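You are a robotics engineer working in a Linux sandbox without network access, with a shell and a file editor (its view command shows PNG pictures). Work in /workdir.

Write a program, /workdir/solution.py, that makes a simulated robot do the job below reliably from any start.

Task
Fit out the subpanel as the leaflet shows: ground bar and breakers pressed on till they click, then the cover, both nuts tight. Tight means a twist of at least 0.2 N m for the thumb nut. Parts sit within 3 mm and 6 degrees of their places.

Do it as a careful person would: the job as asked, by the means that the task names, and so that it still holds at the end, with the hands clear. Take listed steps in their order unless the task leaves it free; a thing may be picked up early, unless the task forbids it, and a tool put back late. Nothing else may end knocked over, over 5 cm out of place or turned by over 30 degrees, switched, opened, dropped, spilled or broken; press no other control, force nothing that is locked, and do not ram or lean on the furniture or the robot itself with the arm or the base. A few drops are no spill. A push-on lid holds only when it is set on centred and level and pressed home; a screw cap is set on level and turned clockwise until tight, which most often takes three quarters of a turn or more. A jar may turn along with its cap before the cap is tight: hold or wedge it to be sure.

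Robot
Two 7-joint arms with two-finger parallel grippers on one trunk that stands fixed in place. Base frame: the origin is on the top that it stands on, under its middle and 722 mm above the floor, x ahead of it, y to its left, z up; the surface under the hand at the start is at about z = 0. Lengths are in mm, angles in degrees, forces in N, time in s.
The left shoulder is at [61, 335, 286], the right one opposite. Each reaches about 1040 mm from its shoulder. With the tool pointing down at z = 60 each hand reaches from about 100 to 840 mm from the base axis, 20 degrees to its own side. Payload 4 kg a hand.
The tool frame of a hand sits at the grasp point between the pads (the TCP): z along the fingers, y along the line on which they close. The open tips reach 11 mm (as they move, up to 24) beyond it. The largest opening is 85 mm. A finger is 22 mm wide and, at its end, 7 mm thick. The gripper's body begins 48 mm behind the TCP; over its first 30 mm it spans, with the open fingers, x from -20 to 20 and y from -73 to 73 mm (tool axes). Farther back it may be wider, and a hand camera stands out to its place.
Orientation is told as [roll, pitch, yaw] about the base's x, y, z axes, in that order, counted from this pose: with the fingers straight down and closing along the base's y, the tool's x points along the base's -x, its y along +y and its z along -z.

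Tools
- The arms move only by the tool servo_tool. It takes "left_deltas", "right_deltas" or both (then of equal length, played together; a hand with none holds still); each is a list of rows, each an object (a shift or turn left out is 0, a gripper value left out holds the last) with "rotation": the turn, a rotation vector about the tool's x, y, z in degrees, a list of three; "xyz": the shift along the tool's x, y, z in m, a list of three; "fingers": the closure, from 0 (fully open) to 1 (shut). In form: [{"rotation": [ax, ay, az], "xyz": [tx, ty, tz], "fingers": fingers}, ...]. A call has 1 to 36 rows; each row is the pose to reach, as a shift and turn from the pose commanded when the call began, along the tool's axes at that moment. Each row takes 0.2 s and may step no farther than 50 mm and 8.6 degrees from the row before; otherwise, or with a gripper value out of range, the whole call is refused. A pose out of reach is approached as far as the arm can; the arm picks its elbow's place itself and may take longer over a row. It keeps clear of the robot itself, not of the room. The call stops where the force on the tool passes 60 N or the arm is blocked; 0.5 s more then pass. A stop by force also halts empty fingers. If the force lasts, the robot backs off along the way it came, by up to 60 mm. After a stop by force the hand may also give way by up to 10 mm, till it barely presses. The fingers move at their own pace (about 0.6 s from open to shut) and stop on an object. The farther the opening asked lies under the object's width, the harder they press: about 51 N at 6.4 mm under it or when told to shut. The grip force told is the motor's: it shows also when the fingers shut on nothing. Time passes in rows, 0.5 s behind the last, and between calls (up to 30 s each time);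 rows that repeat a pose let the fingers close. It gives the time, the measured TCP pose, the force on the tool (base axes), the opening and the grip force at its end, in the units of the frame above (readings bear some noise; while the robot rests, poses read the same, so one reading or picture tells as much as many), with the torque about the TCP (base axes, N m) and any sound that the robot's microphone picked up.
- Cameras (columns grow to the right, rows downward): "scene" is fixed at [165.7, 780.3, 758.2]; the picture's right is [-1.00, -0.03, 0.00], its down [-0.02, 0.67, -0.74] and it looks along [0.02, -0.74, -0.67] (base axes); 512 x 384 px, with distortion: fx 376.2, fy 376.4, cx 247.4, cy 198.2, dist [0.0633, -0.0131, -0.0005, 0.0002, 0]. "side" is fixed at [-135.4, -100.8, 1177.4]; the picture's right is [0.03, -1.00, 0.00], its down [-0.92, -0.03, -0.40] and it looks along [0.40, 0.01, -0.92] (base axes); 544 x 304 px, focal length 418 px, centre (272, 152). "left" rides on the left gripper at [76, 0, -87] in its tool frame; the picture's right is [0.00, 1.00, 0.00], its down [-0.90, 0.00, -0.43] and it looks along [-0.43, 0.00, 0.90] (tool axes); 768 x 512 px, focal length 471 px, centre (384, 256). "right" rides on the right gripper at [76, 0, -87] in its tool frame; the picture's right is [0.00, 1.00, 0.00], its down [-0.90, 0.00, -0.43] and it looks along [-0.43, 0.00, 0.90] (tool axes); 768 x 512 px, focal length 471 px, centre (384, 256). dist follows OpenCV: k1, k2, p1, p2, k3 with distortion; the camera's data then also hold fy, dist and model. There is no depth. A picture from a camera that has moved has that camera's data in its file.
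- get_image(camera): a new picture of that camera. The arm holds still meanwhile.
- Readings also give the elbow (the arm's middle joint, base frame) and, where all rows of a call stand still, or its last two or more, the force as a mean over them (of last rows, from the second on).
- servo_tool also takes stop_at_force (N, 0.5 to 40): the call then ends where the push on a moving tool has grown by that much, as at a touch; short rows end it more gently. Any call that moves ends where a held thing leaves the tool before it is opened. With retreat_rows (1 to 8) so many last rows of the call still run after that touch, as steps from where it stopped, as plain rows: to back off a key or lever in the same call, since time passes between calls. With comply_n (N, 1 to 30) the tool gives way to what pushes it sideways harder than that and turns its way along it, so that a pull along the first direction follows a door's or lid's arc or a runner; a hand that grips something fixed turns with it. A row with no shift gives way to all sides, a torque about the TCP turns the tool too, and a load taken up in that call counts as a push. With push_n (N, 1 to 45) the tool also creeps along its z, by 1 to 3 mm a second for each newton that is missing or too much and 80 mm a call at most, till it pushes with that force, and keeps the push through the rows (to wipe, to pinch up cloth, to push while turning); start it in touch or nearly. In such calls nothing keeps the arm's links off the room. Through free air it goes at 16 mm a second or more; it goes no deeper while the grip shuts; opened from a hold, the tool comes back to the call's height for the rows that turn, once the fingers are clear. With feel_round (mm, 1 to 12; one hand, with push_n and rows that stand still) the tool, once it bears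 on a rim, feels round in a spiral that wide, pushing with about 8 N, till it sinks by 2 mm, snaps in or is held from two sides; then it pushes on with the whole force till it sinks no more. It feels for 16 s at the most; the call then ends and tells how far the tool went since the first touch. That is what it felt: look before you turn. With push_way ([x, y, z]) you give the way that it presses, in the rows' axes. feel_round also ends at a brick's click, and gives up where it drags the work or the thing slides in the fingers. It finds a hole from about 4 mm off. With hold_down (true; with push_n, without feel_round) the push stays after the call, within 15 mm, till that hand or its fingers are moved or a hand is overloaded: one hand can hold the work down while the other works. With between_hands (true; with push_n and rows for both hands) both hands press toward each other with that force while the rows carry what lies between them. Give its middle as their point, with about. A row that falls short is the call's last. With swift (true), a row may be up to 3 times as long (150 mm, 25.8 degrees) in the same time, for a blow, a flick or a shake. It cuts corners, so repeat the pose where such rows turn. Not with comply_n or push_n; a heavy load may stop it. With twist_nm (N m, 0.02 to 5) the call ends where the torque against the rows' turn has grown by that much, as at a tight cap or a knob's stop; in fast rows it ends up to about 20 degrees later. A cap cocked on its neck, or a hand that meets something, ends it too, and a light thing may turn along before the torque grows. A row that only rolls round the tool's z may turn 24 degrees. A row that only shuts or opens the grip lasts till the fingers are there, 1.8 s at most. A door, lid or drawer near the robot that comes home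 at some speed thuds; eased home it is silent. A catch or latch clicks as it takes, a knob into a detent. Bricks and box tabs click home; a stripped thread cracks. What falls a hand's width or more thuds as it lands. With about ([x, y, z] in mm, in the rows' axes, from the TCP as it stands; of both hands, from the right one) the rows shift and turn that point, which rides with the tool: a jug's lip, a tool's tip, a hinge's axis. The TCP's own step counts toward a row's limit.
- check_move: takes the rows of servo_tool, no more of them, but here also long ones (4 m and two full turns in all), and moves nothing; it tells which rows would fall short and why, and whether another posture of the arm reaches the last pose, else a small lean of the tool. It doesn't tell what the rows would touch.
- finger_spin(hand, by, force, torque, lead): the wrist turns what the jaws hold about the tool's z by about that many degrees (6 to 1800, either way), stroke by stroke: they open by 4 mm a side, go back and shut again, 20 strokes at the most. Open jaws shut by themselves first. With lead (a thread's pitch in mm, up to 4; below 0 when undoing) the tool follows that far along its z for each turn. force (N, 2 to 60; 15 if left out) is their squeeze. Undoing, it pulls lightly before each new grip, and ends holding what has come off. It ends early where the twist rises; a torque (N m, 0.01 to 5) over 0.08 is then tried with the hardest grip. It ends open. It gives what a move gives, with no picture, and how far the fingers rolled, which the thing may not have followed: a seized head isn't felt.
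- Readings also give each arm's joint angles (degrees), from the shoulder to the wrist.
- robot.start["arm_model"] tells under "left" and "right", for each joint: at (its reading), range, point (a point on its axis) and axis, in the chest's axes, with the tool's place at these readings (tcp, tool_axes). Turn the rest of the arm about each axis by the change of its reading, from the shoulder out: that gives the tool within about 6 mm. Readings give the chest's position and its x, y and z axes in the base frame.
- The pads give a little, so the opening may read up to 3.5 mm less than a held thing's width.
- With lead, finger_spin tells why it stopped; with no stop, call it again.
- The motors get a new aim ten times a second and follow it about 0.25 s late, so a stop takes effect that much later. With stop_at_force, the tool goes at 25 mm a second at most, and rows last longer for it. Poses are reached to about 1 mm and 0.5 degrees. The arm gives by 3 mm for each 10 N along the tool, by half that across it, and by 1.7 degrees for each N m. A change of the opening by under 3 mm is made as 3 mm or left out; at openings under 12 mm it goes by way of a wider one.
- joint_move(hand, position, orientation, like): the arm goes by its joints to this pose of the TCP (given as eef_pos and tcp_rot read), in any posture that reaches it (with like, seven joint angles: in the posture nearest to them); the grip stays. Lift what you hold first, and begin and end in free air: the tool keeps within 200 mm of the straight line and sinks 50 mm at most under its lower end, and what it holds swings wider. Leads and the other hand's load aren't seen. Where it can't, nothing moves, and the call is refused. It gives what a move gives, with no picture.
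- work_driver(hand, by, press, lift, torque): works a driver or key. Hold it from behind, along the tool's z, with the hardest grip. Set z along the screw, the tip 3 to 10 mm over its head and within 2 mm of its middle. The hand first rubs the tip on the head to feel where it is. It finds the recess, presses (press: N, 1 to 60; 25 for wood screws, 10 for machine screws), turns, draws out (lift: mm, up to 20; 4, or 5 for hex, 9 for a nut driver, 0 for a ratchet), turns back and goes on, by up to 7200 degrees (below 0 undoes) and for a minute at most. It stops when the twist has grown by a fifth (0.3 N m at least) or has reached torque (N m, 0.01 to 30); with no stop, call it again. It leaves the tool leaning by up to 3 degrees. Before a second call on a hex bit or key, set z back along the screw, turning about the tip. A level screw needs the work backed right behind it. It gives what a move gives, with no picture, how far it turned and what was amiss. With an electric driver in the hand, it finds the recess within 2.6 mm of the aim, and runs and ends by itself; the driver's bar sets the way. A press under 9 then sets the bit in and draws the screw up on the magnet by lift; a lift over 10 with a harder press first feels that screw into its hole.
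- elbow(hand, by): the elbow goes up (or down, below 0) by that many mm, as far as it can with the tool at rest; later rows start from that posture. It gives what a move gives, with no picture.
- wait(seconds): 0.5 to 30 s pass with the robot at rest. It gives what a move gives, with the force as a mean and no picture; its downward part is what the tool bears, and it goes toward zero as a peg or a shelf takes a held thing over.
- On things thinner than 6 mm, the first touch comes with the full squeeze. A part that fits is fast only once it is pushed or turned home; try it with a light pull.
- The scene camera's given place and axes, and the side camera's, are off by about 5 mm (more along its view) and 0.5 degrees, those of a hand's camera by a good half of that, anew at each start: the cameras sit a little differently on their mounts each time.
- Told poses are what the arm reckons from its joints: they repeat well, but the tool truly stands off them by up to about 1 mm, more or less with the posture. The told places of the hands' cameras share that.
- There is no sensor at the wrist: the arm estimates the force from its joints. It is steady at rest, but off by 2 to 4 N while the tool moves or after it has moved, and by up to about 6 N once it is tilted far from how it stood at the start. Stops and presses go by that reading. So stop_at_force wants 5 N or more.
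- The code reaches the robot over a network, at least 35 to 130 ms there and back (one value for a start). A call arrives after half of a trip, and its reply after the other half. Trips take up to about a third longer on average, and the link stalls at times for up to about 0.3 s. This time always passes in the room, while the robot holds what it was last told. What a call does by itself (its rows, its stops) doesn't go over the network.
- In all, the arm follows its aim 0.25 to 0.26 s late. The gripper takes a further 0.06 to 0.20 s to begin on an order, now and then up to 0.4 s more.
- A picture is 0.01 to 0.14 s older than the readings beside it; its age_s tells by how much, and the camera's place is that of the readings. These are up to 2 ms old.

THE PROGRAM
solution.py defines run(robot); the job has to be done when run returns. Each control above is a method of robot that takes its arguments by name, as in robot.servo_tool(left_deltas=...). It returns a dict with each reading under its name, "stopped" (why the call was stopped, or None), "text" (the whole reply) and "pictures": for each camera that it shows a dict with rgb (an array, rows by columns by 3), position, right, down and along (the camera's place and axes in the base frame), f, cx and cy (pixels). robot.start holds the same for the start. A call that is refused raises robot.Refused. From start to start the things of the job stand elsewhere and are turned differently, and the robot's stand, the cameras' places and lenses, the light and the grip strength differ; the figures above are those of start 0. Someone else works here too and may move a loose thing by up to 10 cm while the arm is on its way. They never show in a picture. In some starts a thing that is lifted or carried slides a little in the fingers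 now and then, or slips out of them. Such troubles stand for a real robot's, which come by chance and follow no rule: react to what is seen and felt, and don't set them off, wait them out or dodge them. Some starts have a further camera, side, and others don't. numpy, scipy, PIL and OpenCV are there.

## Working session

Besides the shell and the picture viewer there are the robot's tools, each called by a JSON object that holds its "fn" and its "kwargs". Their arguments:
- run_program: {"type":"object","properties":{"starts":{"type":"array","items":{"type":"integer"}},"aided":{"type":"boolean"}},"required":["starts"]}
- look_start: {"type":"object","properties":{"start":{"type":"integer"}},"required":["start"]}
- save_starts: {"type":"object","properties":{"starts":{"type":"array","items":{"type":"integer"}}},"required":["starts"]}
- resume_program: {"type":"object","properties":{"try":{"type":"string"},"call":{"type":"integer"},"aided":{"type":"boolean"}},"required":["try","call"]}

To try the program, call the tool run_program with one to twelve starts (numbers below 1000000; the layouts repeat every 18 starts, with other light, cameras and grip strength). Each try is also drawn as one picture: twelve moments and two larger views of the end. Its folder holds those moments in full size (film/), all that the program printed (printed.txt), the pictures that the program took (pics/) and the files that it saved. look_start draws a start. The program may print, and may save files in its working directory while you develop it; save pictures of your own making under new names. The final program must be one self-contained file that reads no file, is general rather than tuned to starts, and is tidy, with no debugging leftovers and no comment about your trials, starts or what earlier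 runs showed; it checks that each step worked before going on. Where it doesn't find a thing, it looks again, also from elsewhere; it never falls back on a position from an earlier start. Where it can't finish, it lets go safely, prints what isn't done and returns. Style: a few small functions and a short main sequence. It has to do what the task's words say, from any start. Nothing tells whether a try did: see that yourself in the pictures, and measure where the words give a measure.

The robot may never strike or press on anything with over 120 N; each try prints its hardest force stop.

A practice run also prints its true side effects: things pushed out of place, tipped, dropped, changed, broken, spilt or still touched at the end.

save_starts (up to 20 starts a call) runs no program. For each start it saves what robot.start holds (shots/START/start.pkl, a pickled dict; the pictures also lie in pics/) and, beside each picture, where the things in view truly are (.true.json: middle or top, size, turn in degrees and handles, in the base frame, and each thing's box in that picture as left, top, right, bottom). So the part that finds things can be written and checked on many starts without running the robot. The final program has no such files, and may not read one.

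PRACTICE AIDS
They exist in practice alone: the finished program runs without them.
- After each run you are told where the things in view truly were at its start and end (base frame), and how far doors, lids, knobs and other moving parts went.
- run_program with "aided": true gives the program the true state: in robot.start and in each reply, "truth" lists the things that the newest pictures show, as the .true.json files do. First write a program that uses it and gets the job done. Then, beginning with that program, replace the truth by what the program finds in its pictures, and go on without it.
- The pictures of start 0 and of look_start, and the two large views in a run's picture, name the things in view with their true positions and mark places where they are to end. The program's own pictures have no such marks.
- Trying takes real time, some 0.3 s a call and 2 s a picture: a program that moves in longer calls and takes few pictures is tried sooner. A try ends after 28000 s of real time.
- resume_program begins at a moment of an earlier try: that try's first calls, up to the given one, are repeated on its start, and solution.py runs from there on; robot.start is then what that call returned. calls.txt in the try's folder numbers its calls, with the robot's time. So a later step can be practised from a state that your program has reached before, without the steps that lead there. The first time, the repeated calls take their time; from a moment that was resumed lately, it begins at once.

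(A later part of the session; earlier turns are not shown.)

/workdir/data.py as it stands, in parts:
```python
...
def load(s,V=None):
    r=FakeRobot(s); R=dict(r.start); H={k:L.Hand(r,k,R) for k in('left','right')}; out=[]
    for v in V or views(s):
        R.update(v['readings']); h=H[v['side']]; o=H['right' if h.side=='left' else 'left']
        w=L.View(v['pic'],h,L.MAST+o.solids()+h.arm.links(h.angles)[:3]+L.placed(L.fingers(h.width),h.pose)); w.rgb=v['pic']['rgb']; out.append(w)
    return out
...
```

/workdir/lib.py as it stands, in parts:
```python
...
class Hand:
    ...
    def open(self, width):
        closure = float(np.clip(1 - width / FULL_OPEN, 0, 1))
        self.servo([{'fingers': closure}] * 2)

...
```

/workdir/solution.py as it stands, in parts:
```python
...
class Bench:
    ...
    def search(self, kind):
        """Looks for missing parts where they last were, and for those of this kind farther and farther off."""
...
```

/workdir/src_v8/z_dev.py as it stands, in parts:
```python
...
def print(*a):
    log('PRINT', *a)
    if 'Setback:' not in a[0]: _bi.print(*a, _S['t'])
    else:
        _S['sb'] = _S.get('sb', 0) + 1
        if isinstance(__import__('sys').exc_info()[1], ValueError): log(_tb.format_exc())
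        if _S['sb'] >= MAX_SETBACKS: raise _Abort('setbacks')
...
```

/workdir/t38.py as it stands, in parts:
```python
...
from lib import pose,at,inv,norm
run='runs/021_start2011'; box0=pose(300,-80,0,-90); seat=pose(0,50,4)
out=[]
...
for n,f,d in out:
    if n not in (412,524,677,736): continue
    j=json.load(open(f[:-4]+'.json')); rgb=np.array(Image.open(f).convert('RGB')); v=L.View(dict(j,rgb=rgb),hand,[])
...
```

{"fn": "run_program", "kwargs": {"starts": [2012,2013,2014,2015,2016,2017,2018,2024,2026,2030,2032,2033]}}

```text
start 2012: the program ran to its end; ended at 2018 s after 944 calls; force stops 0; side effects: none; picture: runs/022_start2012/film.png
truly, at the start (base frame, mm): panel cover middle [882.0, -202.0, 24.0], turned -82.0 degrees; forty amp breaker middle [422.0, -279.0, 25.0], turned -115.0 degrees; twenty amp breaker middle [288.0, -277.0, 12.0], turned -101.0 degrees; twenty amp breaker middle [684.0, 102.0, 12.0], turned 173.0 degrees; fifteen amp breaker middle [280.0, 59.0, 12.0], turned 11.0 degrees; twenty amp breaker middle [126.0, -68.0, 12.0], turned 153.0 degrees; fifteen amp breaker middle [432.0, -29.0, 12.0], turned 123.0 degrees; fifteen amp breaker middle [237.0, 186.0, 12.0], turned -60.0 degrees; ground bar middle [428.0, 82.0, 8.0], turned 180.0 degrees; thumb nut middle [445.0, -190.0, 9.0], turned -95.0 degrees; thumb nut middle [357.0, -147.0, 9.0], turned 118.0 degrees; subpanel leaflet middle [680.0, 298.0, 133.0], turned -7.0 degrees
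truly, at the end (base frame, mm): panel cover middle [629.0, -51.0, 78.0], turned 0.0 degrees; forty amp breaker middle [554.0, -76.0, 53.0], turned 0.0 degrees; twenty amp breaker middle [592.0, -76.0, 53.0], turned 0.0 degrees; twenty amp breaker middle [668.0, -76.0, 53.0], turned 0.0 degrees; fifteen amp breaker middle [643.0, -76.0, 53.0], turned 0.0 degrees; twenty amp breaker middle [617.0, -76.0, 53.0], turned 0.0 degrees; fifteen amp breaker middle [693.0, -76.0, 53.0], turned 0.0 degrees; fifteen amp breaker middle [719.0, -76.0, 53.0], turned 0.0 degrees; ground bar middle [630.0, 0.0, 20.0], turned 0.0 degrees; thumb nut middle [501.0, -50.0, 77.0], turned -117.0 degrees; thumb nut middle [759.0, -50.0, 77.0], turned 98.0 degrees
The subpanel is fitted out.

start 2013: the program ran to its end; ended at 1969 s after 955 calls; force stops 0; side effects: none; picture: runs/022_start2013/film.png
truly, at the start (base frame, mm): panel cover middle [247.0, -28.0, 24.0], turned -173.0 degrees; forty amp breaker middle [177.0, 693.0, 25.0], turned 108.0 degrees; twenty amp breaker middle [257.0, 451.0, 12.0], turned 153.0 degrees; twenty amp breaker middle [445.0, 211.0, 12.0], turned -75.0 degrees; fifteen amp breaker middle [450.0, 401.0, 12.0], turned -105.0 degrees; twenty amp breaker middle [284.0, 563.0, 12.0], turned 97.0 degrees; fifteen amp breaker middle [412.0, 487.0, 12.0], turned 151.0 degrees; fifteen amp breaker middle [448.0, 652.0, 12.0], turned -39.0 degrees; ground bar middle [568.0, 468.0, 8.0], turned 35.0 degrees; thumb nut middle [66.0, 497.0, 9.0], turned -22.0 degrees; thumb nut middle [115.0, 558.0, 9.0], turned -72.0 degrees; batten rest middle [241.0, -59.0, 6.0], turned -74.0 degrees; subpanel leaflet middle [644.0, 125.0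, 133.0], turned -82.0 degrees
truly, at the end (base frame, mm): panel cover middle [299.0, 221.0, 78.0], turned -90.0 degrees; forty amp breaker middle [274.0, 296.0, 53.0], turned -90.0 degrees; twenty amp breaker middle [274.0, 182.0, 53.0], turned -90.0 degrees; twenty amp breaker middle [274.0, 233.0, 53.0], turned -90.0 degrees; fifteen amp breaker middle [274.0, 207.0, 53.0], turned -90.0 degrees; twenty amp breaker middle [274.0, 258.0, 53.0], turned -90.0 degrees; fifteen amp breaker middle [274.0, 157.0, 53.0], turned -90.0 degrees; fifteen amp breaker middle [274.0, 131.0, 53.0], turned -90.0 degrees; ground bar middle [350.0, 220.0, 20.0], turned -90.0 degrees; thumb nut middle [300.0, 349.0, 77.0], turned -111.0 degrees; thumb nut middle [300.0, 91.0, 77.0], turned 115.0 degrees
Setback: the 20 A breaker slipped out.
Setback: the thumb nut slipped out.
Setback: the thumb nut does not lie as expected.
The subpanel is fitted out.

start 2014: the program ran to its end; ended at 2184 s after 999 calls; force stops 0; side effects: none; picture: runs/022_start2014/film.png
truly, at the start (base frame, mm): panel cover middle [344.0, -420.0, 21.0], turned -38.0 degrees; forty amp breaker middle [542.0, 356.0, 25.0], turned 86.0 degrees; twenty amp breaker middle [146.0, 223.0, 12.0], turned -60.0 degrees; twenty amp breaker middle [434.0, 159.0, 12.0], turned -116.0 degrees; fifteen amp breaker middle [477.0, 455.0, 12.0], turned 158.0 degrees; twenty amp breaker middle [460.0, -31.0, 12.0], turned 98.0 degrees; fifteen amp breaker middle [359.0, 352.0, 12.0], turned -153.0 degrees; fifteen amp breaker middle [441.0, 236.0, 12.0], turned -18.0 degrees; ground bar middle [192.0, 433.0, 8.0], turned -107.0 degrees; thumb nut middle [364.0, 479.0, 9.0], turned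 139.0 degrees; thumb nut middle [350.0, 246.0, 9.0], turned 112.0 degrees; subpanel leaflet middle [658.0, 32.0, 133.0], turned -84.0 degrees
truly, at the end (base frame, mm): panel cover middle [300.0, -30.0, 78.0], turned -90.0 degrees; forty amp breaker middle [274.0, 46.0, 53.0], turned -90.0 degrees; twenty amp breaker middle [274.0, -68.0, 53.0], turned -90.0 degrees; twenty amp breaker middle [274.0, -17.0, 53.0], turned -90.0 degrees; fifteen amp breaker middle [274.0, -119.0, 53.0], turned -90.0 degrees; twenty amp breaker middle [274.0, 8.0, 53.0], turned -90.0 degrees; fifteen amp breaker middle [274.0, -94.0, 53.0], turned -90.0 degrees; fifteen amp breaker middle [274.0, -43.0, 53.0], turned -90.0 degrees; ground bar middle [350.0, -30.0, 20.0], turned 90.0 degrees; thumb nut middle [300.0, -159.0, 77.0], turned -23.0 degrees; thumb nut middle [300.0, 99.0, 77.0], turned 13.0 degrees
Setback: the 20 A breaker slipped out.
Setback: the 20 A breaker slipped out.
The subpanel is fitted out.

start 2015: the program ran to its end; ended at 2066 s after 1007 calls; force stops 0; side effects: none; picture: runs/022_start2015/film.png
truly, at the start (base frame, mm): panel cover middle [927.0, -162.0, 24.0], turned -56.0 degrees; forty amp breaker middle [140.0, -94.0, 25.0], turned 43.0 degrees; twenty amp breaker middle [312.0, -252.0, 12.0], turned -132.0 degrees; twenty amp breaker middle [336.0, 215.0, 12.0], turned 112.0 degrees; fifteen amp breaker middle [327.0, 81.0, 12.0], turned -17.0 degrees; twenty amp breaker middle [503.0, -204.0, 12.0], turned 163.0 degrees; fifteen amp breaker middle [148.0, 72.0, 12.0], turned 6.0 degrees; fifteen amp breaker middle [447.0, 63.0, 12.0], turned -111.0 degrees; ground bar middle [229.0, 208.0, 8.0], turned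 -84.0 degrees; thumb nut middle [311.0, 6.0, 9.0], turned 33.0 degrees; thumb nut middle [360.0, -74.0, 9.0], turned -175.0 degrees; subpanel leaflet middle [685.0, 290.0, 133.0], turned -5.0 degrees
truly, at the end (base frame, mm): panel cover middle [629.0, -51.0, 78.0], turned 0.0 degrees; forty amp breaker middle [554.0, -76.0, 53.0], turned 0.0 degrees; twenty amp breaker middle [592.0, -76.0, 53.0], turned 0.0 degrees; twenty amp breaker middle [617.0, -76.0, 53.0], turned 0.0 degrees; fifteen amp breaker middle [643.0, -76.0, 53.0], turned 0.0 degrees; twenty amp breaker middle [668.0, -76.0, 53.0], turned 0.0 degrees; fifteen amp breaker middle [719.0, -76.0, 53.0], turned 0.0 degrees; fifteen amp breaker middle [693.0, -76.0, 53.0], turned 0.0 degrees; ground bar middle [630.0, 0.0, 20.0], turned 0.0 degrees; thumb nut middle [759.0, -50.0, 77.0], turned -39.0 degrees; thumb nut middle [501.0, -50.0, 77.0], turned 150.0 degrees
Setback: the fingers missed the 20 A breaker.
Setback: the 20 A breaker does not lie as expected.
The subpanel is fitted out.

start 2016: the program ran to its end; ended at 1911 s after 893 calls; force stops 0; side effects: none; picture: runs/022_start2016/film.png
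truly, at the start (base frame, mm): panel cover middle [303.0, -480.0, 24.0], turned 26.0 degrees; forty amp breaker middle [394.0, 351.0, 25.0], turned 162.0 degrees; twenty amp breaker middle [270.0, -8.0, 37.0], turned 68.0 degrees; twenty amp breaker middle [134.0, 32.0, 12.0], turned 96.0 degrees; fifteen amp breaker middle [453.0, -34.0, 12.0], turned -130.0 degrees; twenty amp breaker middle [288.0, 377.0, 12.0], turned -79.0 degrees; fifteen amp breaker middle [134.0, 181.0, 12.0], turned 170.0 degrees; fifteen amp breaker middle [333.0, 146.0, 12.0], turned -135.0 degrees; ground bar middle [516.0, 103.0, 8.0], turned 116.0 degrees; thumb nut middle [531.0, 210.0, 9.0], turned -15.0 degrees; thumb nut middle [397.0, 245.0, 9.0], turned -66.0 degrees; subpanel leaflet middle [670.0, -195.0, 133.0], turned -94.0 degrees; batten rest middle [364.0, -507.0, 6.0], turned -63.0 degrees
truly, at the end (base frame, mm): panel cover middle [300.0, -179.0, 78.0], turned -90.0 degrees; forty amp breaker middle [274.0, -104.0, 53.0], turned -90.0 degrees; twenty amp breaker middle [274.0, -142.0, 53.0], turned -90.0 degrees; twenty amp breaker middle [274.0, -167.0, 53.0], turned -90.0 degrees; fifteen amp breaker middle [274.0, -193.0, 53.0], turned -90.0 degrees; twenty amp breaker middle [274.0, -218.0, 53.0], turned -90.0 degrees; fifteen amp breaker middle [274.0, -269.0, 53.0], turned -90.0 degrees; fifteen amp breaker middle [274.0, -243.0, 53.0], turned -90.0 degrees; ground bar middle [350.0, -180.0, 20.0], turned -90.0 degrees; thumb nut middle [300.0, -309.0, 77.0], turned -117.0 degrees; thumb nut middle [300.0, -51.0, 77.0], turned -172.0 degrees
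Setback: the fingers missed the 20 A breaker.
Setback: the 20 A breaker does not lie as expected.
The subpanel is fitted out.

start 2017: the program ran to its end; ended at 2015 s after 916 calls; force stops 0; side effects: none; picture: runs/022_start2017/film.png
truly, at the start (base frame, mm): panel cover middle [217.0, -579.0, 20.0], turned 138.0 degrees; forty amp breaker middle [145.0, 196.0, 25.0], turned 20.0 degrees; twenty amp breaker middle [241.0, 304.0, 12.0], turned 161.0 degrees; twenty amp breaker middle [360.0, 67.0, 12.0], turned 95.0 degrees; fifteen amp breaker middle [133.0, -16.0, 12.0], turned -83.0 degrees; twenty amp breaker middle [231.0, 27.0, 12.0], turned 89.0 degrees; fifteen amp breaker middle [331.0, 179.0, 12.0], turned 146.0 degrees; fifteen amp breaker middle [477.0, 180.0, 12.0], turned -32.0 degrees; ground bar middle [400.0, 313.0, 8.0], turned -176.0 degrees; thumb nut middle [562.0, -33.0, 9.0], turned 75.0 degrees; thumb nut middle [429.0, -29.0, 9.0], turned -22.0 degrees; subpanel leaflet middle [546.0, -290.0, 133.0], turned -80.0 degrees
truly, at the end (base frame, mm): panel cover middle [300.0, -180.0, 78.0], turned -90.0 degrees; forty amp breaker middle [274.0, -104.0, 53.0], turned -90.0 degrees; twenty amp breaker middle [274.0, -142.0, 53.0], turned -90.0 degrees; twenty amp breaker middle [274.0, -218.0, 53.0], turned -90.0 degrees; fifteen amp breaker middle [274.0, -269.0, 53.0], turned -90.0 degrees; twenty amp breaker middle [274.0, -167.0, 53.0], turned -90.0 degrees; fifteen amp breaker middle [274.0, -193.0, 53.0], turned -90.0 degrees; fifteen amp breaker middle [274.0, -243.0, 53.0], turned -90.0 degrees; thumb nut middle [300.0, -309.0, 77.0], turned -98.0 degrees; thumb nut middle [300.0, -51.0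, 77.0], turned -137.0 degrees
Setback: the fingers missed the 40 A breaker.
Setback: the 40 A breaker does not lie as expected.
The subpanel is fitted out.

start 2018: the program ran to its end; ended at 2052 s after 992 calls; force stops 0; side effects: none; picture: runs/022_start2018/film.png
truly, at the start (base frame, mm): panel cover middle [323.0, -477.0, 20.0], turned -75.0 degrees; forty amp breaker middle [496.0, 195.0, 25.0], turned 152.0 degrees; twenty amp breaker middle [286.0, 339.0, 12.0], turned -135.0 degrees; twenty amp breaker middle [429.0, 355.0, 12.0], turned 121.0 degrees; fifteen amp breaker middle [22.0, 109.0, 12.0], turned 8.0 degrees; twenty amp breaker middle [383.0, 7.0, 12.0], turned -90.0 degrees; fifteen amp breaker middle [387.0, 168.0, 12.0], turned 35.0 degrees; fifteen amp breaker middle [19.0, 217.0, 12.0], turned 81.0 degrees; ground bar middle [426.0, -118.0, 8.0], turned -32.0 degrees; thumb nut middle [116.0, 105.0, 9.0], turned 18.0 degrees; thumb nut middle [450.0, 66.0, 9.0], turned 160.0 degrees; subpanel leaflet middle [617.0, -196.0, 133.0], turned -85.0 degrees; batten rest middle [333.0, -449.0, 6.0], turned -96.0 degrees
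truly, at the end (base frame, mm): panel cover middle [250.0, -130.0, 78.0], turned -90.0 degrees; forty amp breaker middle [224.0, -54.0, 53.0], turned -90.0 degrees; twenty amp breaker middle [224.0, -92.0, 53.0], turned -90.0 degrees; twenty amp breaker middle [224.0, -117.0, 53.0], turned -90.0 degrees; fifteen amp breaker middle [224.0, -193.0, 53.0], turned -90.0 degrees; twenty amp breaker middle [224.0, -168.0, 53.0], turned -90.0 degrees; fifteen amp breaker middle [224.0, -143.0, 53.0], turned -90.0 degrees; fifteen amp breaker middle [224.0, -219.0, 53.0], turned -90.0 degrees; ground bar middle [300.0, -130.0, 20.0], turned -90.0 degrees; thumb nut middle [250.0, -1.0, 77.0], turned -135.0 degrees; thumb nut middle [250.0, -259.0, 77.0], turned 43.0 degrees
The subpanel is fitted out.

start 2024: the program ran to its end; ended at 4078 s after 1488 calls; force stops 0; side effects: wj breaker1 on the floor; picture: runs/022_start2024/film.png
truly, at the start (base frame, mm): panel cover middle [881.0, -68.0, 19.0], turned 3.0 degrees; forty amp breaker middle [183.0, -45.0, 25.0], turned -110.0 degrees; twenty amp breaker middle [118.0, -202.0, 12.0], turned 167.0 degrees; twenty amp breaker middle [406.0, -226.0, 12.0], turned -66.0 degrees; fifteen amp breaker middle [575.0, 152.0, 12.0], turned -109.0 degrees; twenty amp breaker middle [375.0, 65.0, 12.0], turned -83.0 degrees; fifteen amp breaker middle [112.0, 202.0, 12.0], turned -68.0 degrees; fifteen amp breaker middle [368.0, 339.0, 12.0], turned 90.0 degrees; ground bar middle [253.0, 99.0, 8.0], turned 159.0 degrees; thumb nut middle [98.0, 10.0, 9.0], turned -92.0 degrees; thumb nut middle [80.0, -117.0, 9.0], turned 165.0 degrees; subpanel leaflet middle [651.0, 336.0, 133.0], turned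 -4.0 degrees
truly, at the end (base frame, mm): panel cover middle [881.0, -68.0, 19.0], turned 3.0 degrees; forty amp breaker middle [-107.0, -483.0, -697.0], turned -39.0 degrees; twenty amp breaker middle [122.0, -218.0, 12.0], turned 179.0 degrees; twenty amp breaker middle [406.0, -226.0, 12.0], turned -66.0 degrees; fifteen amp breaker middle [575.0, 152.0, 12.0], turned -109.0 degrees; twenty amp breaker middle [375.0, 65.0, 12.0], turned -83.0 degrees; fifteen amp breaker middle [112.0, 202.0, 12.0], turned -68.0 degrees; fifteen amp breaker middle [368.0, 339.0, 12.0], turned 90.0 degrees; ground bar middle [580.0, 50.0, 20.0], turned 0.0 degrees; thumb nut middle [98.0, 10.0, 9.0], turned -92.0 degrees; thumb nut middle [-18.0, -62.0, 14.0], turned -73.0 degrees
Setback: the 40 A breaker slipped out.
Setback: no 40 A breaker is to be seen.
Setback: no 40 A breaker is to be seen.
Setback: the fingers missed the 40 A breaker.
Setback: no 40 A breaker is to be seen.
Setback: no 40 A breaker is to be seen.
Not done: no 40 A breaker is to be seen; not fitted: 40 A breaker, 20 A breaker, 20 A breaker, 20 A breaker, 15 A breaker, 15 A breaker, 15 A breaker, cover, thumb nut, thumb nut

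start 2026: the program ran to its end; ended at 2525 s after 1114 calls; force stops 0; side effects: none; picture: runs/022_start2026/film.png
truly, at the start (base frame, mm): panel cover middle [486.0, -492.0, 24.0], turned -95.0 degrees; forty amp breaker middle [-36.0, 166.0, 25.0], turned 164.0 degrees; twenty amp breaker middle [305.0, 202.0, 12.0], turned -137.0 degrees; twenty amp breaker middle [181.0, 114.0, 12.0], turned -70.0 degrees; fifteen amp breaker middle [134.0, -15.0, 12.0], turned -166.0 degrees; twenty amp breaker middle [428.0, -64.0, 12.0], turned 72.0 degrees; fifteen amp breaker middle [106.0, 208.0, 12.0], turned -17.0 degrees; fifteen amp breaker middle [-81.0, -115.0, 12.0], turned -25.0 degrees; ground bar middle [318.0, 64.0, 8.0], turned -31.0 degrees; thumb nut middle [267.0, 1.0, 9.0], turned -61.0 degrees; thumb nut middle [130.0, -166.0, 9.0], turned 159.0 degrees; subpanel leaflet middle [650.0, 10.0, 133.0], turned -47.0 degrees; batten rest middle [502.0, -457.0, 6.0], turned -53.0 degrees
truly, at the end (base frame, mm): panel cover middle [339.0, -197.0, 78.0], turned -45.0 degrees; forty amp breaker middle [267.0, -162.0, 53.0], turned -45.0 degrees; twenty amp breaker middle [348.0, -243.0, 53.0], turned -45.0 degrees; twenty amp breaker middle [312.0, -207.0, 53.0], turned -45.0 degrees; fifteen amp breaker middle [330.0, -225.0, 53.0], turned -45.0 degrees; twenty amp breaker middle [294.0, -189.0, 53.0], turned -45.0 degrees; fifteen amp breaker middle [384.0, -279.0, 53.0], turned -45.0 degrees; fifteen amp breaker middle [366.0, -261.0, 53.0], turned -45.0 degrees; ground bar middle [375.0, -163.0, 20.0], turned -45.0 degrees; thumb nut middle [431.0, -289.0, 77.0], turned -126.0 degrees; thumb nut middle [248.0,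 -107.0, 77.0], turned 54.0 degrees
Setback: the 20 A breaker slipped out.
Setback: the 20 A breaker slipped out.
Setback: the 20 A breaker slipped out.
Setback: the 20 A breaker cannot be made out in the fingers.
Setback: the 15 A breaker slipped out.
Setback: the 15 A breaker slipped out.
Setback: the 15 A breaker slipped out.
Setback: the 15 A breaker slipped out.
The subpanel is fitted out.

start 2030: the program ran to its end; ended at 2020 s after 1001 calls; force stops 0; side effects: none; picture: runs/022_start2030/film.png
truly, at the start (base frame, mm): panel cover middle [882.0, -202.0, 24.0], turned -82.0 degrees; forty amp breaker middle [422.0, -279.0, 25.0], turned -115.0 degrees; twenty amp breaker middle [288.0, -277.0, 12.0], turned -101.0 degrees; twenty amp breaker middle [684.0, 102.0, 12.0], turned 173.0 degrees; fifteen amp breaker middle [280.0, 59.0, 12.0], turned 11.0 degrees; twenty amp breaker middle [126.0, -68.0, 12.0], turned 153.0 degrees; fifteen amp breaker middle [432.0, -29.0, 12.0], turned 123.0 degrees; fifteen amp breaker middle [237.0, 186.0, 12.0], turned -60.0 degrees; ground bar middle [428.0, 82.0, 8.0], turned 180.0 degrees; thumb nut middle [445.0, -190.0, 9.0], turned -95.0 degrees; thumb nut middle [357.0, -147.0, 9.0], turned 118.0 degrees; subpanel leaflet middle [680.0, 298.0, 133.0], turned -7.0 degrees
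truly, at the end (base frame, mm): panel cover middle [631.0, -51.0, 78.0], turned 0.0 degrees; forty amp breaker middle [554.0, -76.0, 53.0], turned 0.0 degrees; twenty amp breaker middle [592.0, -76.0, 53.0], turned 0.0 degrees; twenty amp breaker middle [668.0, -76.0, 53.0], turned 0.0 degrees; fifteen amp breaker middle [643.0, -76.0, 53.0], turned 0.0 degrees; twenty amp breaker middle [617.0, -76.0, 53.0], turned 0.0 degrees; fifteen amp breaker middle [693.0, -76.0, 53.0], turned 0.0 degrees; fifteen amp breaker middle [719.0, -76.0, 53.0], turned 0.0 degrees; ground bar middle [630.0, 0.0, 20.0], turned 0.0 degrees; thumb nut middle [501.0, -50.0, 77.0], turned -138.0 degrees; thumb nut middle [759.0, -50.0, 77.0], turned 104.0 degrees
The subpanel is fitted out.

start 2032: the program ran to its end; ended at 2272 s after 1046 calls; force stops 0; side effects: none; picture: runs/022_start2032/film.png
truly, at the start (base frame, mm): panel cover middle [344.0, -420.0, 21.0], turned -38.0 degrees; forty amp breaker middle [542.0, 356.0, 25.0], turned 86.0 degrees; twenty amp breaker middle [146.0, 223.0, 12.0], turned -60.0 degrees; twenty amp breaker middle [434.0, 159.0, 12.0], turned -116.0 degrees; fifteen amp breaker middle [477.0, 455.0, 12.0], turned 158.0 degrees; twenty amp breaker middle [460.0, -30.0, 12.0], turned 98.0 degrees; fifteen amp breaker middle [359.0, 353.0, 12.0], turned -153.0 degrees; fifteen amp breaker middle [441.0, 236.0, 12.0], turned -18.0 degrees; ground bar middle [191.0, 433.0, 8.0], turned -107.0 degrees; thumb nut middle [364.0, 479.0, 9.0], turned 139.0 degrees; thumb nut middle [350.0, 246.0, 9.0], turned 112.0 degrees; subpanel leaflet middle [658.0, 32.0, 133.0], turned -84.0 degrees
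truly, at the end (base frame, mm): panel cover middle [300.0, -29.0, 78.0], turned -90.0 degrees; forty amp breaker middle [274.0, 46.0, 53.0], turned -90.0 degrees; twenty amp breaker middle [274.0, -68.0, 53.0], turned -90.0 degrees; twenty amp breaker middle [274.0, -17.0, 53.0], turned -90.0 degrees; fifteen amp breaker middle [274.0, -93.0, 53.0], turned -90.0 degrees; twenty amp breaker middle [274.0, 8.0, 53.0], turned -90.0 degrees; fifteen amp breaker middle [274.0, -43.0, 53.0], turned -90.0 degrees; fifteen amp breaker middle [274.0, -119.0, 53.0], turned -90.0 degrees; ground bar middle [350.0, -30.0, 20.0], turned 90.0 degrees; thumb nut middle [300.0, -159.0, 77.0], turned 14.0 degrees; thumb nut middle [300.0, 99.0, 77.0], turned -48.0 degrees
Setback: the 40 A breaker slipped out.
Setback: the 20 A breaker slipped out.
Setback: the 15 A breaker slipped out.
Setback: the 15 A breaker slipped out.
Setback: the fingers missed the 15 A breaker.
Setback: the 15 A breaker does not lie as expected.
Setback: the 15 A breaker slipped out.
The subpanel is fitted out.

start 2033: the program ran to its end; ended at 2136 s after 1049 calls; force stops 0; side effects: none; picture: runs/022_start2033/film.png
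truly, at the start (base frame, mm): panel cover middle [927.0, -162.0, 24.0], turned -56.0 degrees; forty amp breaker middle [140.0, -94.0, 25.0], turned 43.0 degrees; twenty amp breaker middle [312.0, -252.0, 12.0], turned -132.0 degrees; twenty amp breaker middle [336.0, 215.0, 12.0], turned 112.0 degrees; fifteen amp breaker middle [327.0, 81.0, 12.0], turned -17.0 degrees; twenty amp breaker middle [503.0, -204.0, 12.0], turned 163.0 degrees; fifteen amp breaker middle [148.0, 72.0, 12.0], turned 6.0 degrees; fifteen amp breaker middle [447.0, 63.0, 12.0], turned -111.0 degrees; ground bar middle [229.0, 208.0, 8.0], turned -84.0 degrees; thumb nut middle [311.0, 6.0, 9.0], turned 33.0 degrees; thumb nut middle [360.0, -74.0, 9.0], turned -175.0 degrees; subpanel leaflet middle [685.0, 290.0, 133.0], turned -5.0 degrees
truly, at the end (base frame, mm): panel cover middle [631.0, -51.0, 78.0], turned 0.0 degrees; forty amp breaker middle [554.0, -76.0, 53.0], turned 0.0 degrees; twenty amp breaker middle [592.0, -76.0, 53.0], turned 0.0 degrees; twenty amp breaker middle [617.0, -76.0, 53.0], turned 0.0 degrees; fifteen amp breaker middle [643.0, -76.0, 53.0], turned 0.0 degrees; twenty amp breaker middle [668.0, -76.0, 53.0], turned 0.0 degrees; fifteen amp breaker middle [719.0, -76.0, 53.0], turned 0.0 degrees; fifteen amp breaker middle [693.0, -76.0, 53.0], turned 0.0 degrees; ground bar middle [630.0, 0.0, 20.0], turned 0.0 degrees; thumb nut middle [759.0, -50.0, 77.0], turned -11.0 degrees; thumb nut middle [501.0, -50.0, 77.0], turned 131.0 degrees
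Setback: the 20 A breaker slipped out.
Setback: the 15 A breaker slipped out.
Setback: the 15 A breaker slipped out.
The subpanel is fitted out.
```

View /workdir/runs/022_start2024/film.png

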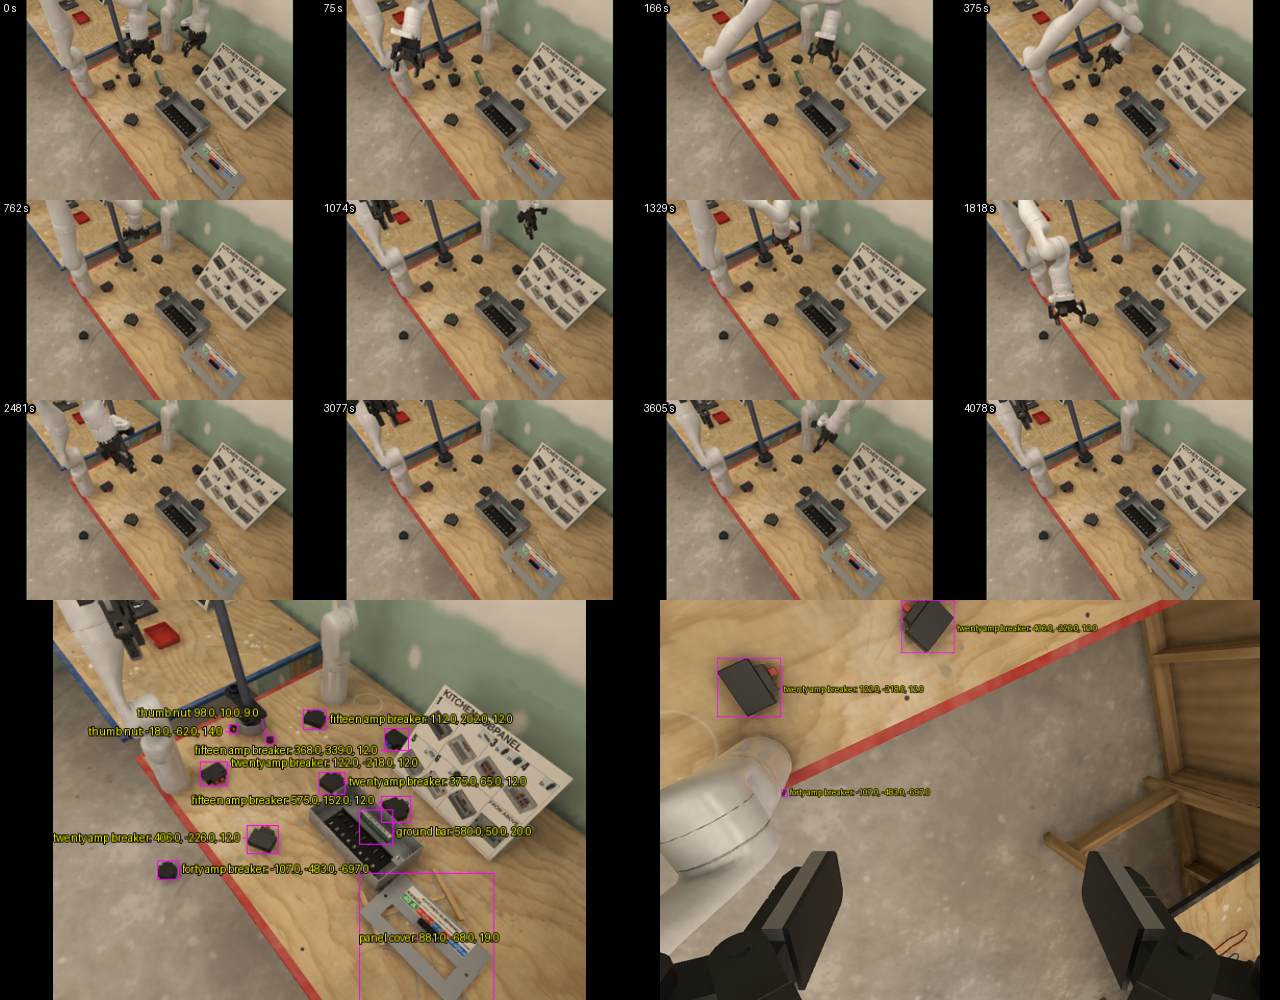

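```bash
cd /workdir; cat runs/022_start2024/printed.txt; python - <<'E'
import json,glob,numpy as np
calls=[l.split() for l in open('/workdir/runs/022_start2024/calls.txt')]
ims=[c for c in calls if c[3]=='get_image']
fs=sorted(glob.glob('/workdir/runs/022_start2024/pics/*.json'),key=lambda f:int(f.split('/')[-1].split('_')[0]))
print(len(ims),len(fs),[f.split('/')[-1] for f in fs[:8]])
for f in fs:
    n=int(f.split('/')[-1].split('_')[0])
    if 90<n<330:
        j=json.load(open(f)); print(f.split('/')[-1],np.round(j['position']),np.round(j['along'],2))
E
```

```text
Setback: the 40 A breaker slipped out.
Setback: no 40 A breaker is to be seen.
Setback: no 40 A breaker is to be seen.
Setback: the fingers missed the 40 A breaker.
Setback: no 40 A breaker is to be seen.
Setback: no 40 A breaker is to be seen.
Not done: no 40 A breaker is to be seen; not fitted: 40 A breaker, 20 A breaker, 20 A breaker, 20 A breaker, 15 A breaker, 15 A breaker, 15 A breaker, cover, thumb nut, thumb nut
372 376 ['000_left.json', '000_scene.json', '000_side.json', '000_right.json', '006_left.json', '008_left.json', '018_left.json', '023_left.json']
091_right.json [679.  31. 429.] [ 0. -0. -1.]
095_right.json [490. -30. 278.] [-0. -0. -1.]
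103_right.json [480.  30. 429.] [-0.  0. -1.]
105_right.json [670. -30. 278.] [-0.  0. -1.]
115_right.json [319.  72. 247.] [-0.31  0.12 -0.94]
122_right.json [277.  88. 248.] [-0.31  0.12 -0.94]
128_right.json [225.  -4. 192.] [ 0.73 -0.59 -0.33]
145_left.json [383. -37. 300.] [-0.23 -0.24 -0.94]
152_left.json [349. -66. 300.] [-0.22 -0.25 -0.94]
157_left.json [270.  46. 153.] [-0.    0.94 -0.33]
173_right.json [270. 257. 239.] [-0.   -0.43 -0.9 ]
180_right.json [270. 254. 239.] [-0.   -0.43 -0.9 ]
183_right.json [658.  46. 240.] [-0.44  0.02 -0.9 ]
203_right.json [222. 104. 146.] [-0.23 -0.91 -0.33]
210_right.json [210.  61. 146.] [-0.24 -0.91 -0.34]
221_left.json [245. -13. 401.] [-0.  0. -1.]
223_left.json [112. -54. 401.] [-0.  0. -1.]
225_left.json [ 214. -148.  401.] [-0.  0. -1.]
232_right.json [573.  80. 400.] [-0. -0. -1.]
234_right.json [513. -45. 400.] [ 0.  0. -1.]
236_right.json [651. -35. 400.] [ 0.  0. -1.]
242_left.json [ 140. -120.  401.] [ 0. -0. -1.]
246_right.json [ 370. -119.  400.] [-0. -0. -1.]
248_right.json [140. 111. 400.] [-0. -0. -1.]
253_left.json [369. 110. 402.] [-0.  0. -1.]
262_right.json [ 140. -350.  400.] [-0.01  0.   -1.  ]
267_left.json [ -91. -120.  400.] [ 0. -0. -1.]
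271_right.json [ 370. -350.  400.] [-0.  0. -1.]
279_right.json [-91. 110. 400.] [ 0. -0. -1.]
284_right.json [ 600. -120.  399.] [-0.  0. -1.]
293_left.json [140. 340. 401.] [-0.01 -0.   -1.  ]
296_left.json [600. 110. 400.] [-0.  0. -1.]
299_left.json [370. 340. 401.] [ 0.  0. -1.]
303_right.json [ 601. -350.  399.] [-0. -0. -1.]
307_left.json [600. 340. 401.] [-0.    0.01 -1.  ]
311_right.json [ 830. -120.  401.] [ 0.  0. -1.]
317_left.json [830. 110. 401.] [ 0.  0. -1.]
322_right.json [ 830. -350.  400.] [ 0. -0. -1.]
328_left.json [830. 340. 402.] [-0.  0. -1.]
```

```bash
cd /workdir; sed -n 198,222p runs/022_start2024/calls.txt; python - <<'E'
from PIL import Image
import numpy as np
d='/workdir/runs/022_start2024/pics/'
t=[np.array(Image.open(d+f).convert('RGB')) for f in ('203_right.png','210_right.png','223_left.png','225_left.png')]
Image.fromarray(np.vstack([np.hstack(t[:2]),np.hstack(t[2:])])).resize((1152,768)).save('/workdir/v/s2024.png')
E
cat t29.py | head -40
sed -e "s#runs/021_start2011#runs/022_start2017#; s#pose(300,-80,0,-90)#pose(300,-180,0,-90)#; s#if n not in (412,524,677,736): continue#if n not in [o[0] for o in out if 250<o[0]<620][-4:]: continue#; s#bar2011#bar2017#" t38.py > t39.py; python t39.py | tail -n 6
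```

```text
198 436.9 s get_image
199 469.1 s joint_move
200 471.3 s joint_move
201 473.9 s joint_move
202 476.6 s joint_move
203 476.6 s get_image
204 480.5 s joint_move
205 482.4 s joint_move
206 485.8 s joint_move
207 485.9 s get_image
208 490.8 s joint_move
209 490.9 s get_image
210 496.3 s joint_move
211 498.3 s joint_move
212 501.9 s joint_move
213 501.9 s get_image
214 508.6 s joint_move
215 512.7 s joint_move
216 516.0 s joint_move
217 519.3 s joint_move
218 522.6 s joint_move
219 525.9 s joint_move
220 527.1 s joint_move
221 527.2 s get_image
222 530.0 s joint_move
import glob,re,numpy as np,pickle,cv2
P=lambda s:np.array([float(v) for v in s.split(',')])
carry=[]
for f in sorted(glob.glob('runs/01[478]_start*/log.txt')):
    sts=sorted(glob.glob(f[:-7]+'st*.pkl'))
    if not sts: continue
    top=pickle.load(open(sts[-1],'rb')).get('top')
    edge=lambda p:cv2.pointPolygonTest(top,(float(p[0]),float(p[1])),True) if top is not None else 0
    drop=None;held=False;path=[]
    for l in open(f):
        m=re.match(r'\s*(\d+) c(\d+)\s+(servo|joint) ([lr]) \[([^\]]*)\]',l)
        if 'HELD' in l:
            if held and len(path)>1: carry.append((max(p[2] for p in path),min(edge(p) for p in path),len(path),edge(path[0]),edge(path[-1])))
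            held=not held or len(path)<2; path=[last]
        if 'PLAN' in l: held=False
        if m:
            last=P(m[5])
            if m[3]=='joint': path.append(last)
            if drop and drop[1] is None: drop[1]=last
        if 'Setback' in l and 'slipped' in l: drop=[l.split('Setback: the ')[1][:4],None,l.split()[1]]; held=False
        if drop and drop[1] is not None:
            n=re.search(r'NEW '+drop[0]+r' [\d.]+ \[([^\]]*)\]',l)
            if n or 'PLAN' in l:
                q=np.array(n[1].split(),float) if n else None
                print(f[5:17],drop[2],drop[0],'z',int(drop[1][2]),'edge',int(edge(drop[1])),'went',q is not None and int(np.hypot(*(q-drop[1][:3])[:2])),end=' | '); drop=None
c=np.array(carry); print('\ncarries',len(c)); 
for i,n in enumerate(['max z','min edge','moves','edge start','edge end']): print(n,np.percentile(c[:,i],[5,25,50,75,90,97]).round())
[(72, 272), (74, 409), (80, 274), (85, 408), (87, 274), (95, 409), (97, 252), (173, 218), (259, 240), (321, 267), (397, 257), (478, 268), (538, 257), (710, 208)]
['position', 'right', 'down', 'along', 'f', 'cx', 'cy', 'age_s']
321 bar against its seat [-0.1  0.1 -0.2 -0.7  0.8  0.3] 0.65 0.71
397 bar against its seat [ 0.4  0.1 -0.3 -0.7 -0.   0. ] 0.62 0.79
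478 bar against its seat [ 0.1  0.1 -0.1 -0.5 -0.5 -0.1] 0.65 0.67
538 bar against its seat [-0.9  0.2 -0.4 -0.5 -0.1 -0.1] 0.63 0.74
```

View /workdir/v/s2024.png

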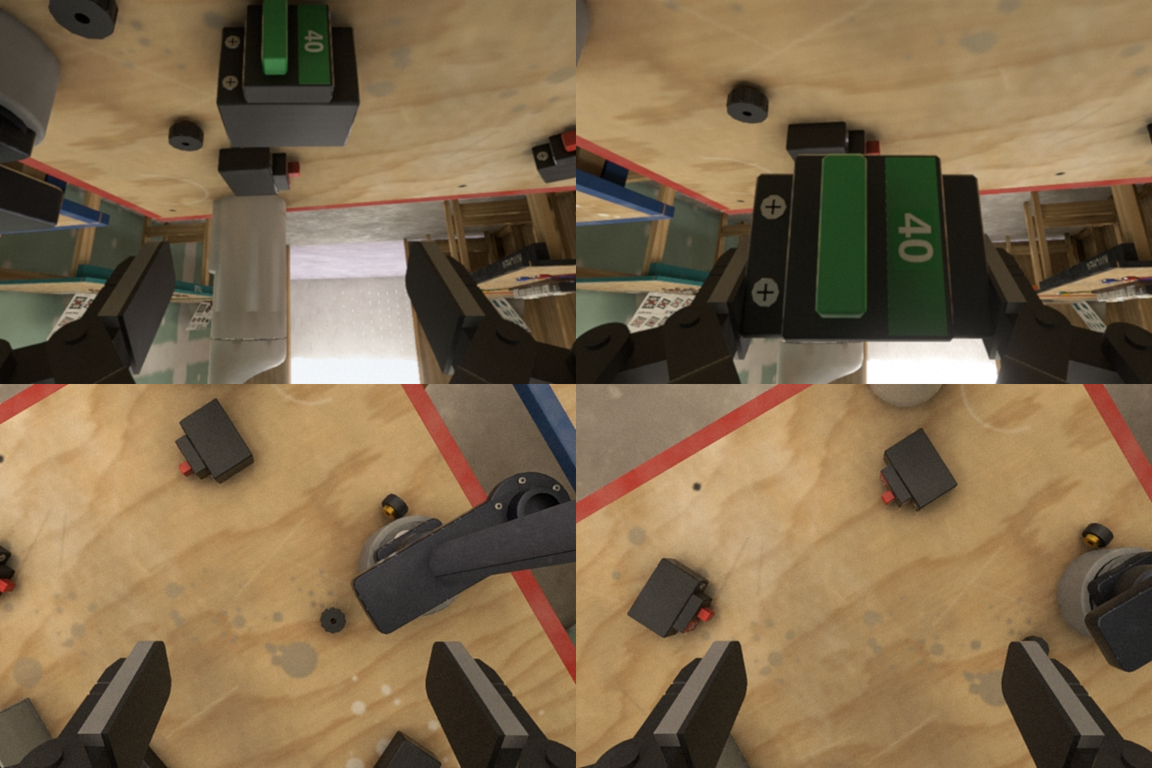

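```bash
cd /workdir; cmp solution.py runs/022_start2033/solution.py && cmp solution.py runs/021_start2000/solution.py && echo "solution.py is the tried file"
python - <<'E'
import ast,re,glob,numpy as np
from PIL import Image,ImageDraw
s=open('/workdir/solution.py').read(); t=ast.parse(s)
names=[a.asname or a.name for n in ast.walk(t) if isinstance(n,(ast.Import,ast.ImportFrom)) for a in n.names]
defs=[n.name for n in ast.walk(t) if isinstance(n,(ast.FunctionDef,ast.ClassDef))]+[x.id for n in t.body if isinstance(n,ast.Assign) for tg in n.targets for x in ast.walk(tg) if isinstance(x,ast.Name)]
print('unused:',[n for n in names+defs if len(re.findall(r'\b'+re.escape(n)+r'\b',s))<2 and n!='run'])
print('prints:',[l.strip()[:70] for l in s.split('\n') if 'print(' in l])
print('trial words:',[l.strip()[:80] for l in s.split('\n') if re.search(r'(?i)debug|todo|trial|earlier run|start \d|truth|\.pkl|\.json',l)])
print('longest function:',max((n.end_lineno-n.lineno+1,n.name) for n in ast.walk(t) if isinstance(n,ast.FunctionDef)))
tiles=[]; slips=0; tries=0
for d in sorted(glob.glob('/workdir/runs/02[12]_start*')):
    p=open(d+'/printed.txt').read(); k=p.count('slipped out'); slips+=k; tries+=k>0
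    im=Image.open(sorted(glob.glob(d+'/film/*.png'))[-1]).convert('RGB').resize((320,240)); ImageDraw.Draw(im).text((4,4),d[-4:],fill='yellow'); tiles.append(np.array(im))
print('slips',slips,'in',tries,'tries; missed grasps',sum(open(f).read().count('fingers missed') for f in glob.glob('/workdir/runs/02[12]_start*/printed.txt')))
Image.fromarray(np.vstack([np.hstack(tiles[i:i+6]) for i in range(0,24,6)])).save('/workdir/v/ends.png')
E
```

```text
solution.py is the tried file
unused: []
prints: ["print(f'Setback: {setback}.')", "print('Not done: ' + '; '.join(bench.faults) if bench.faults else 'The"]
trial words: []
longest function: (31, 'fit')
slips 49 in 12 tries; missed grasps 10
```

View /workdir/v/ends.png

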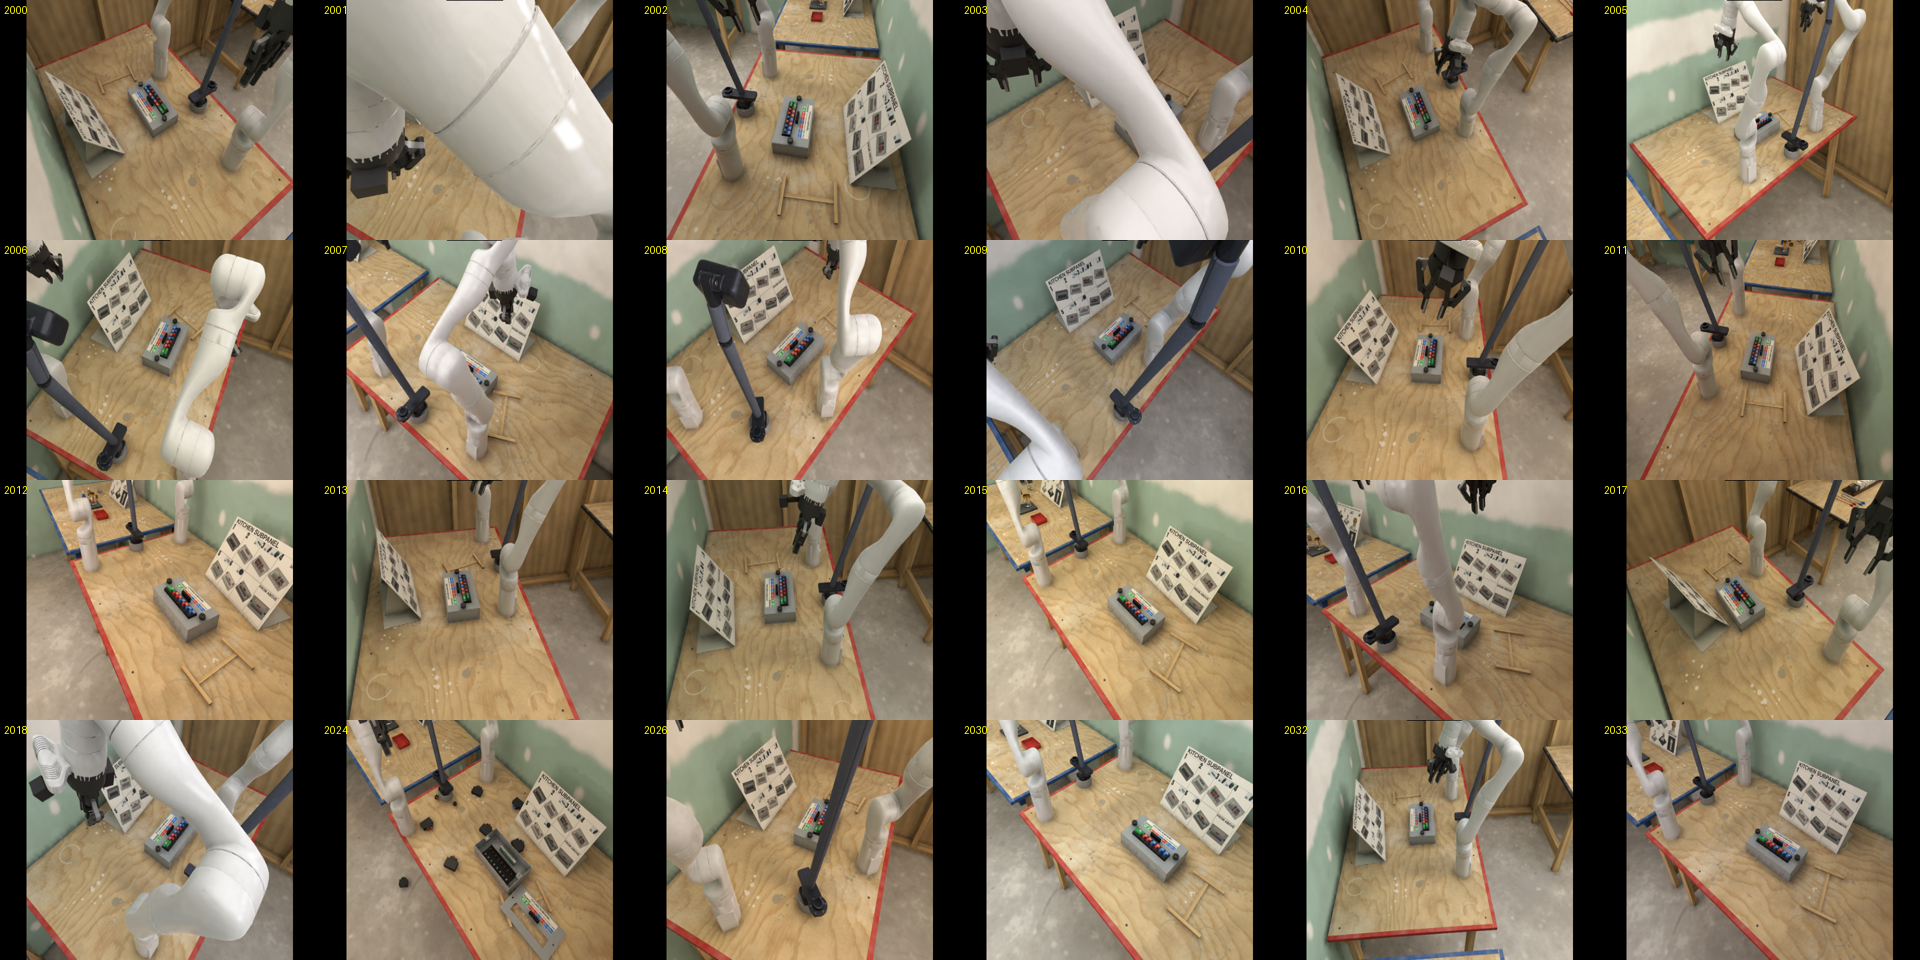

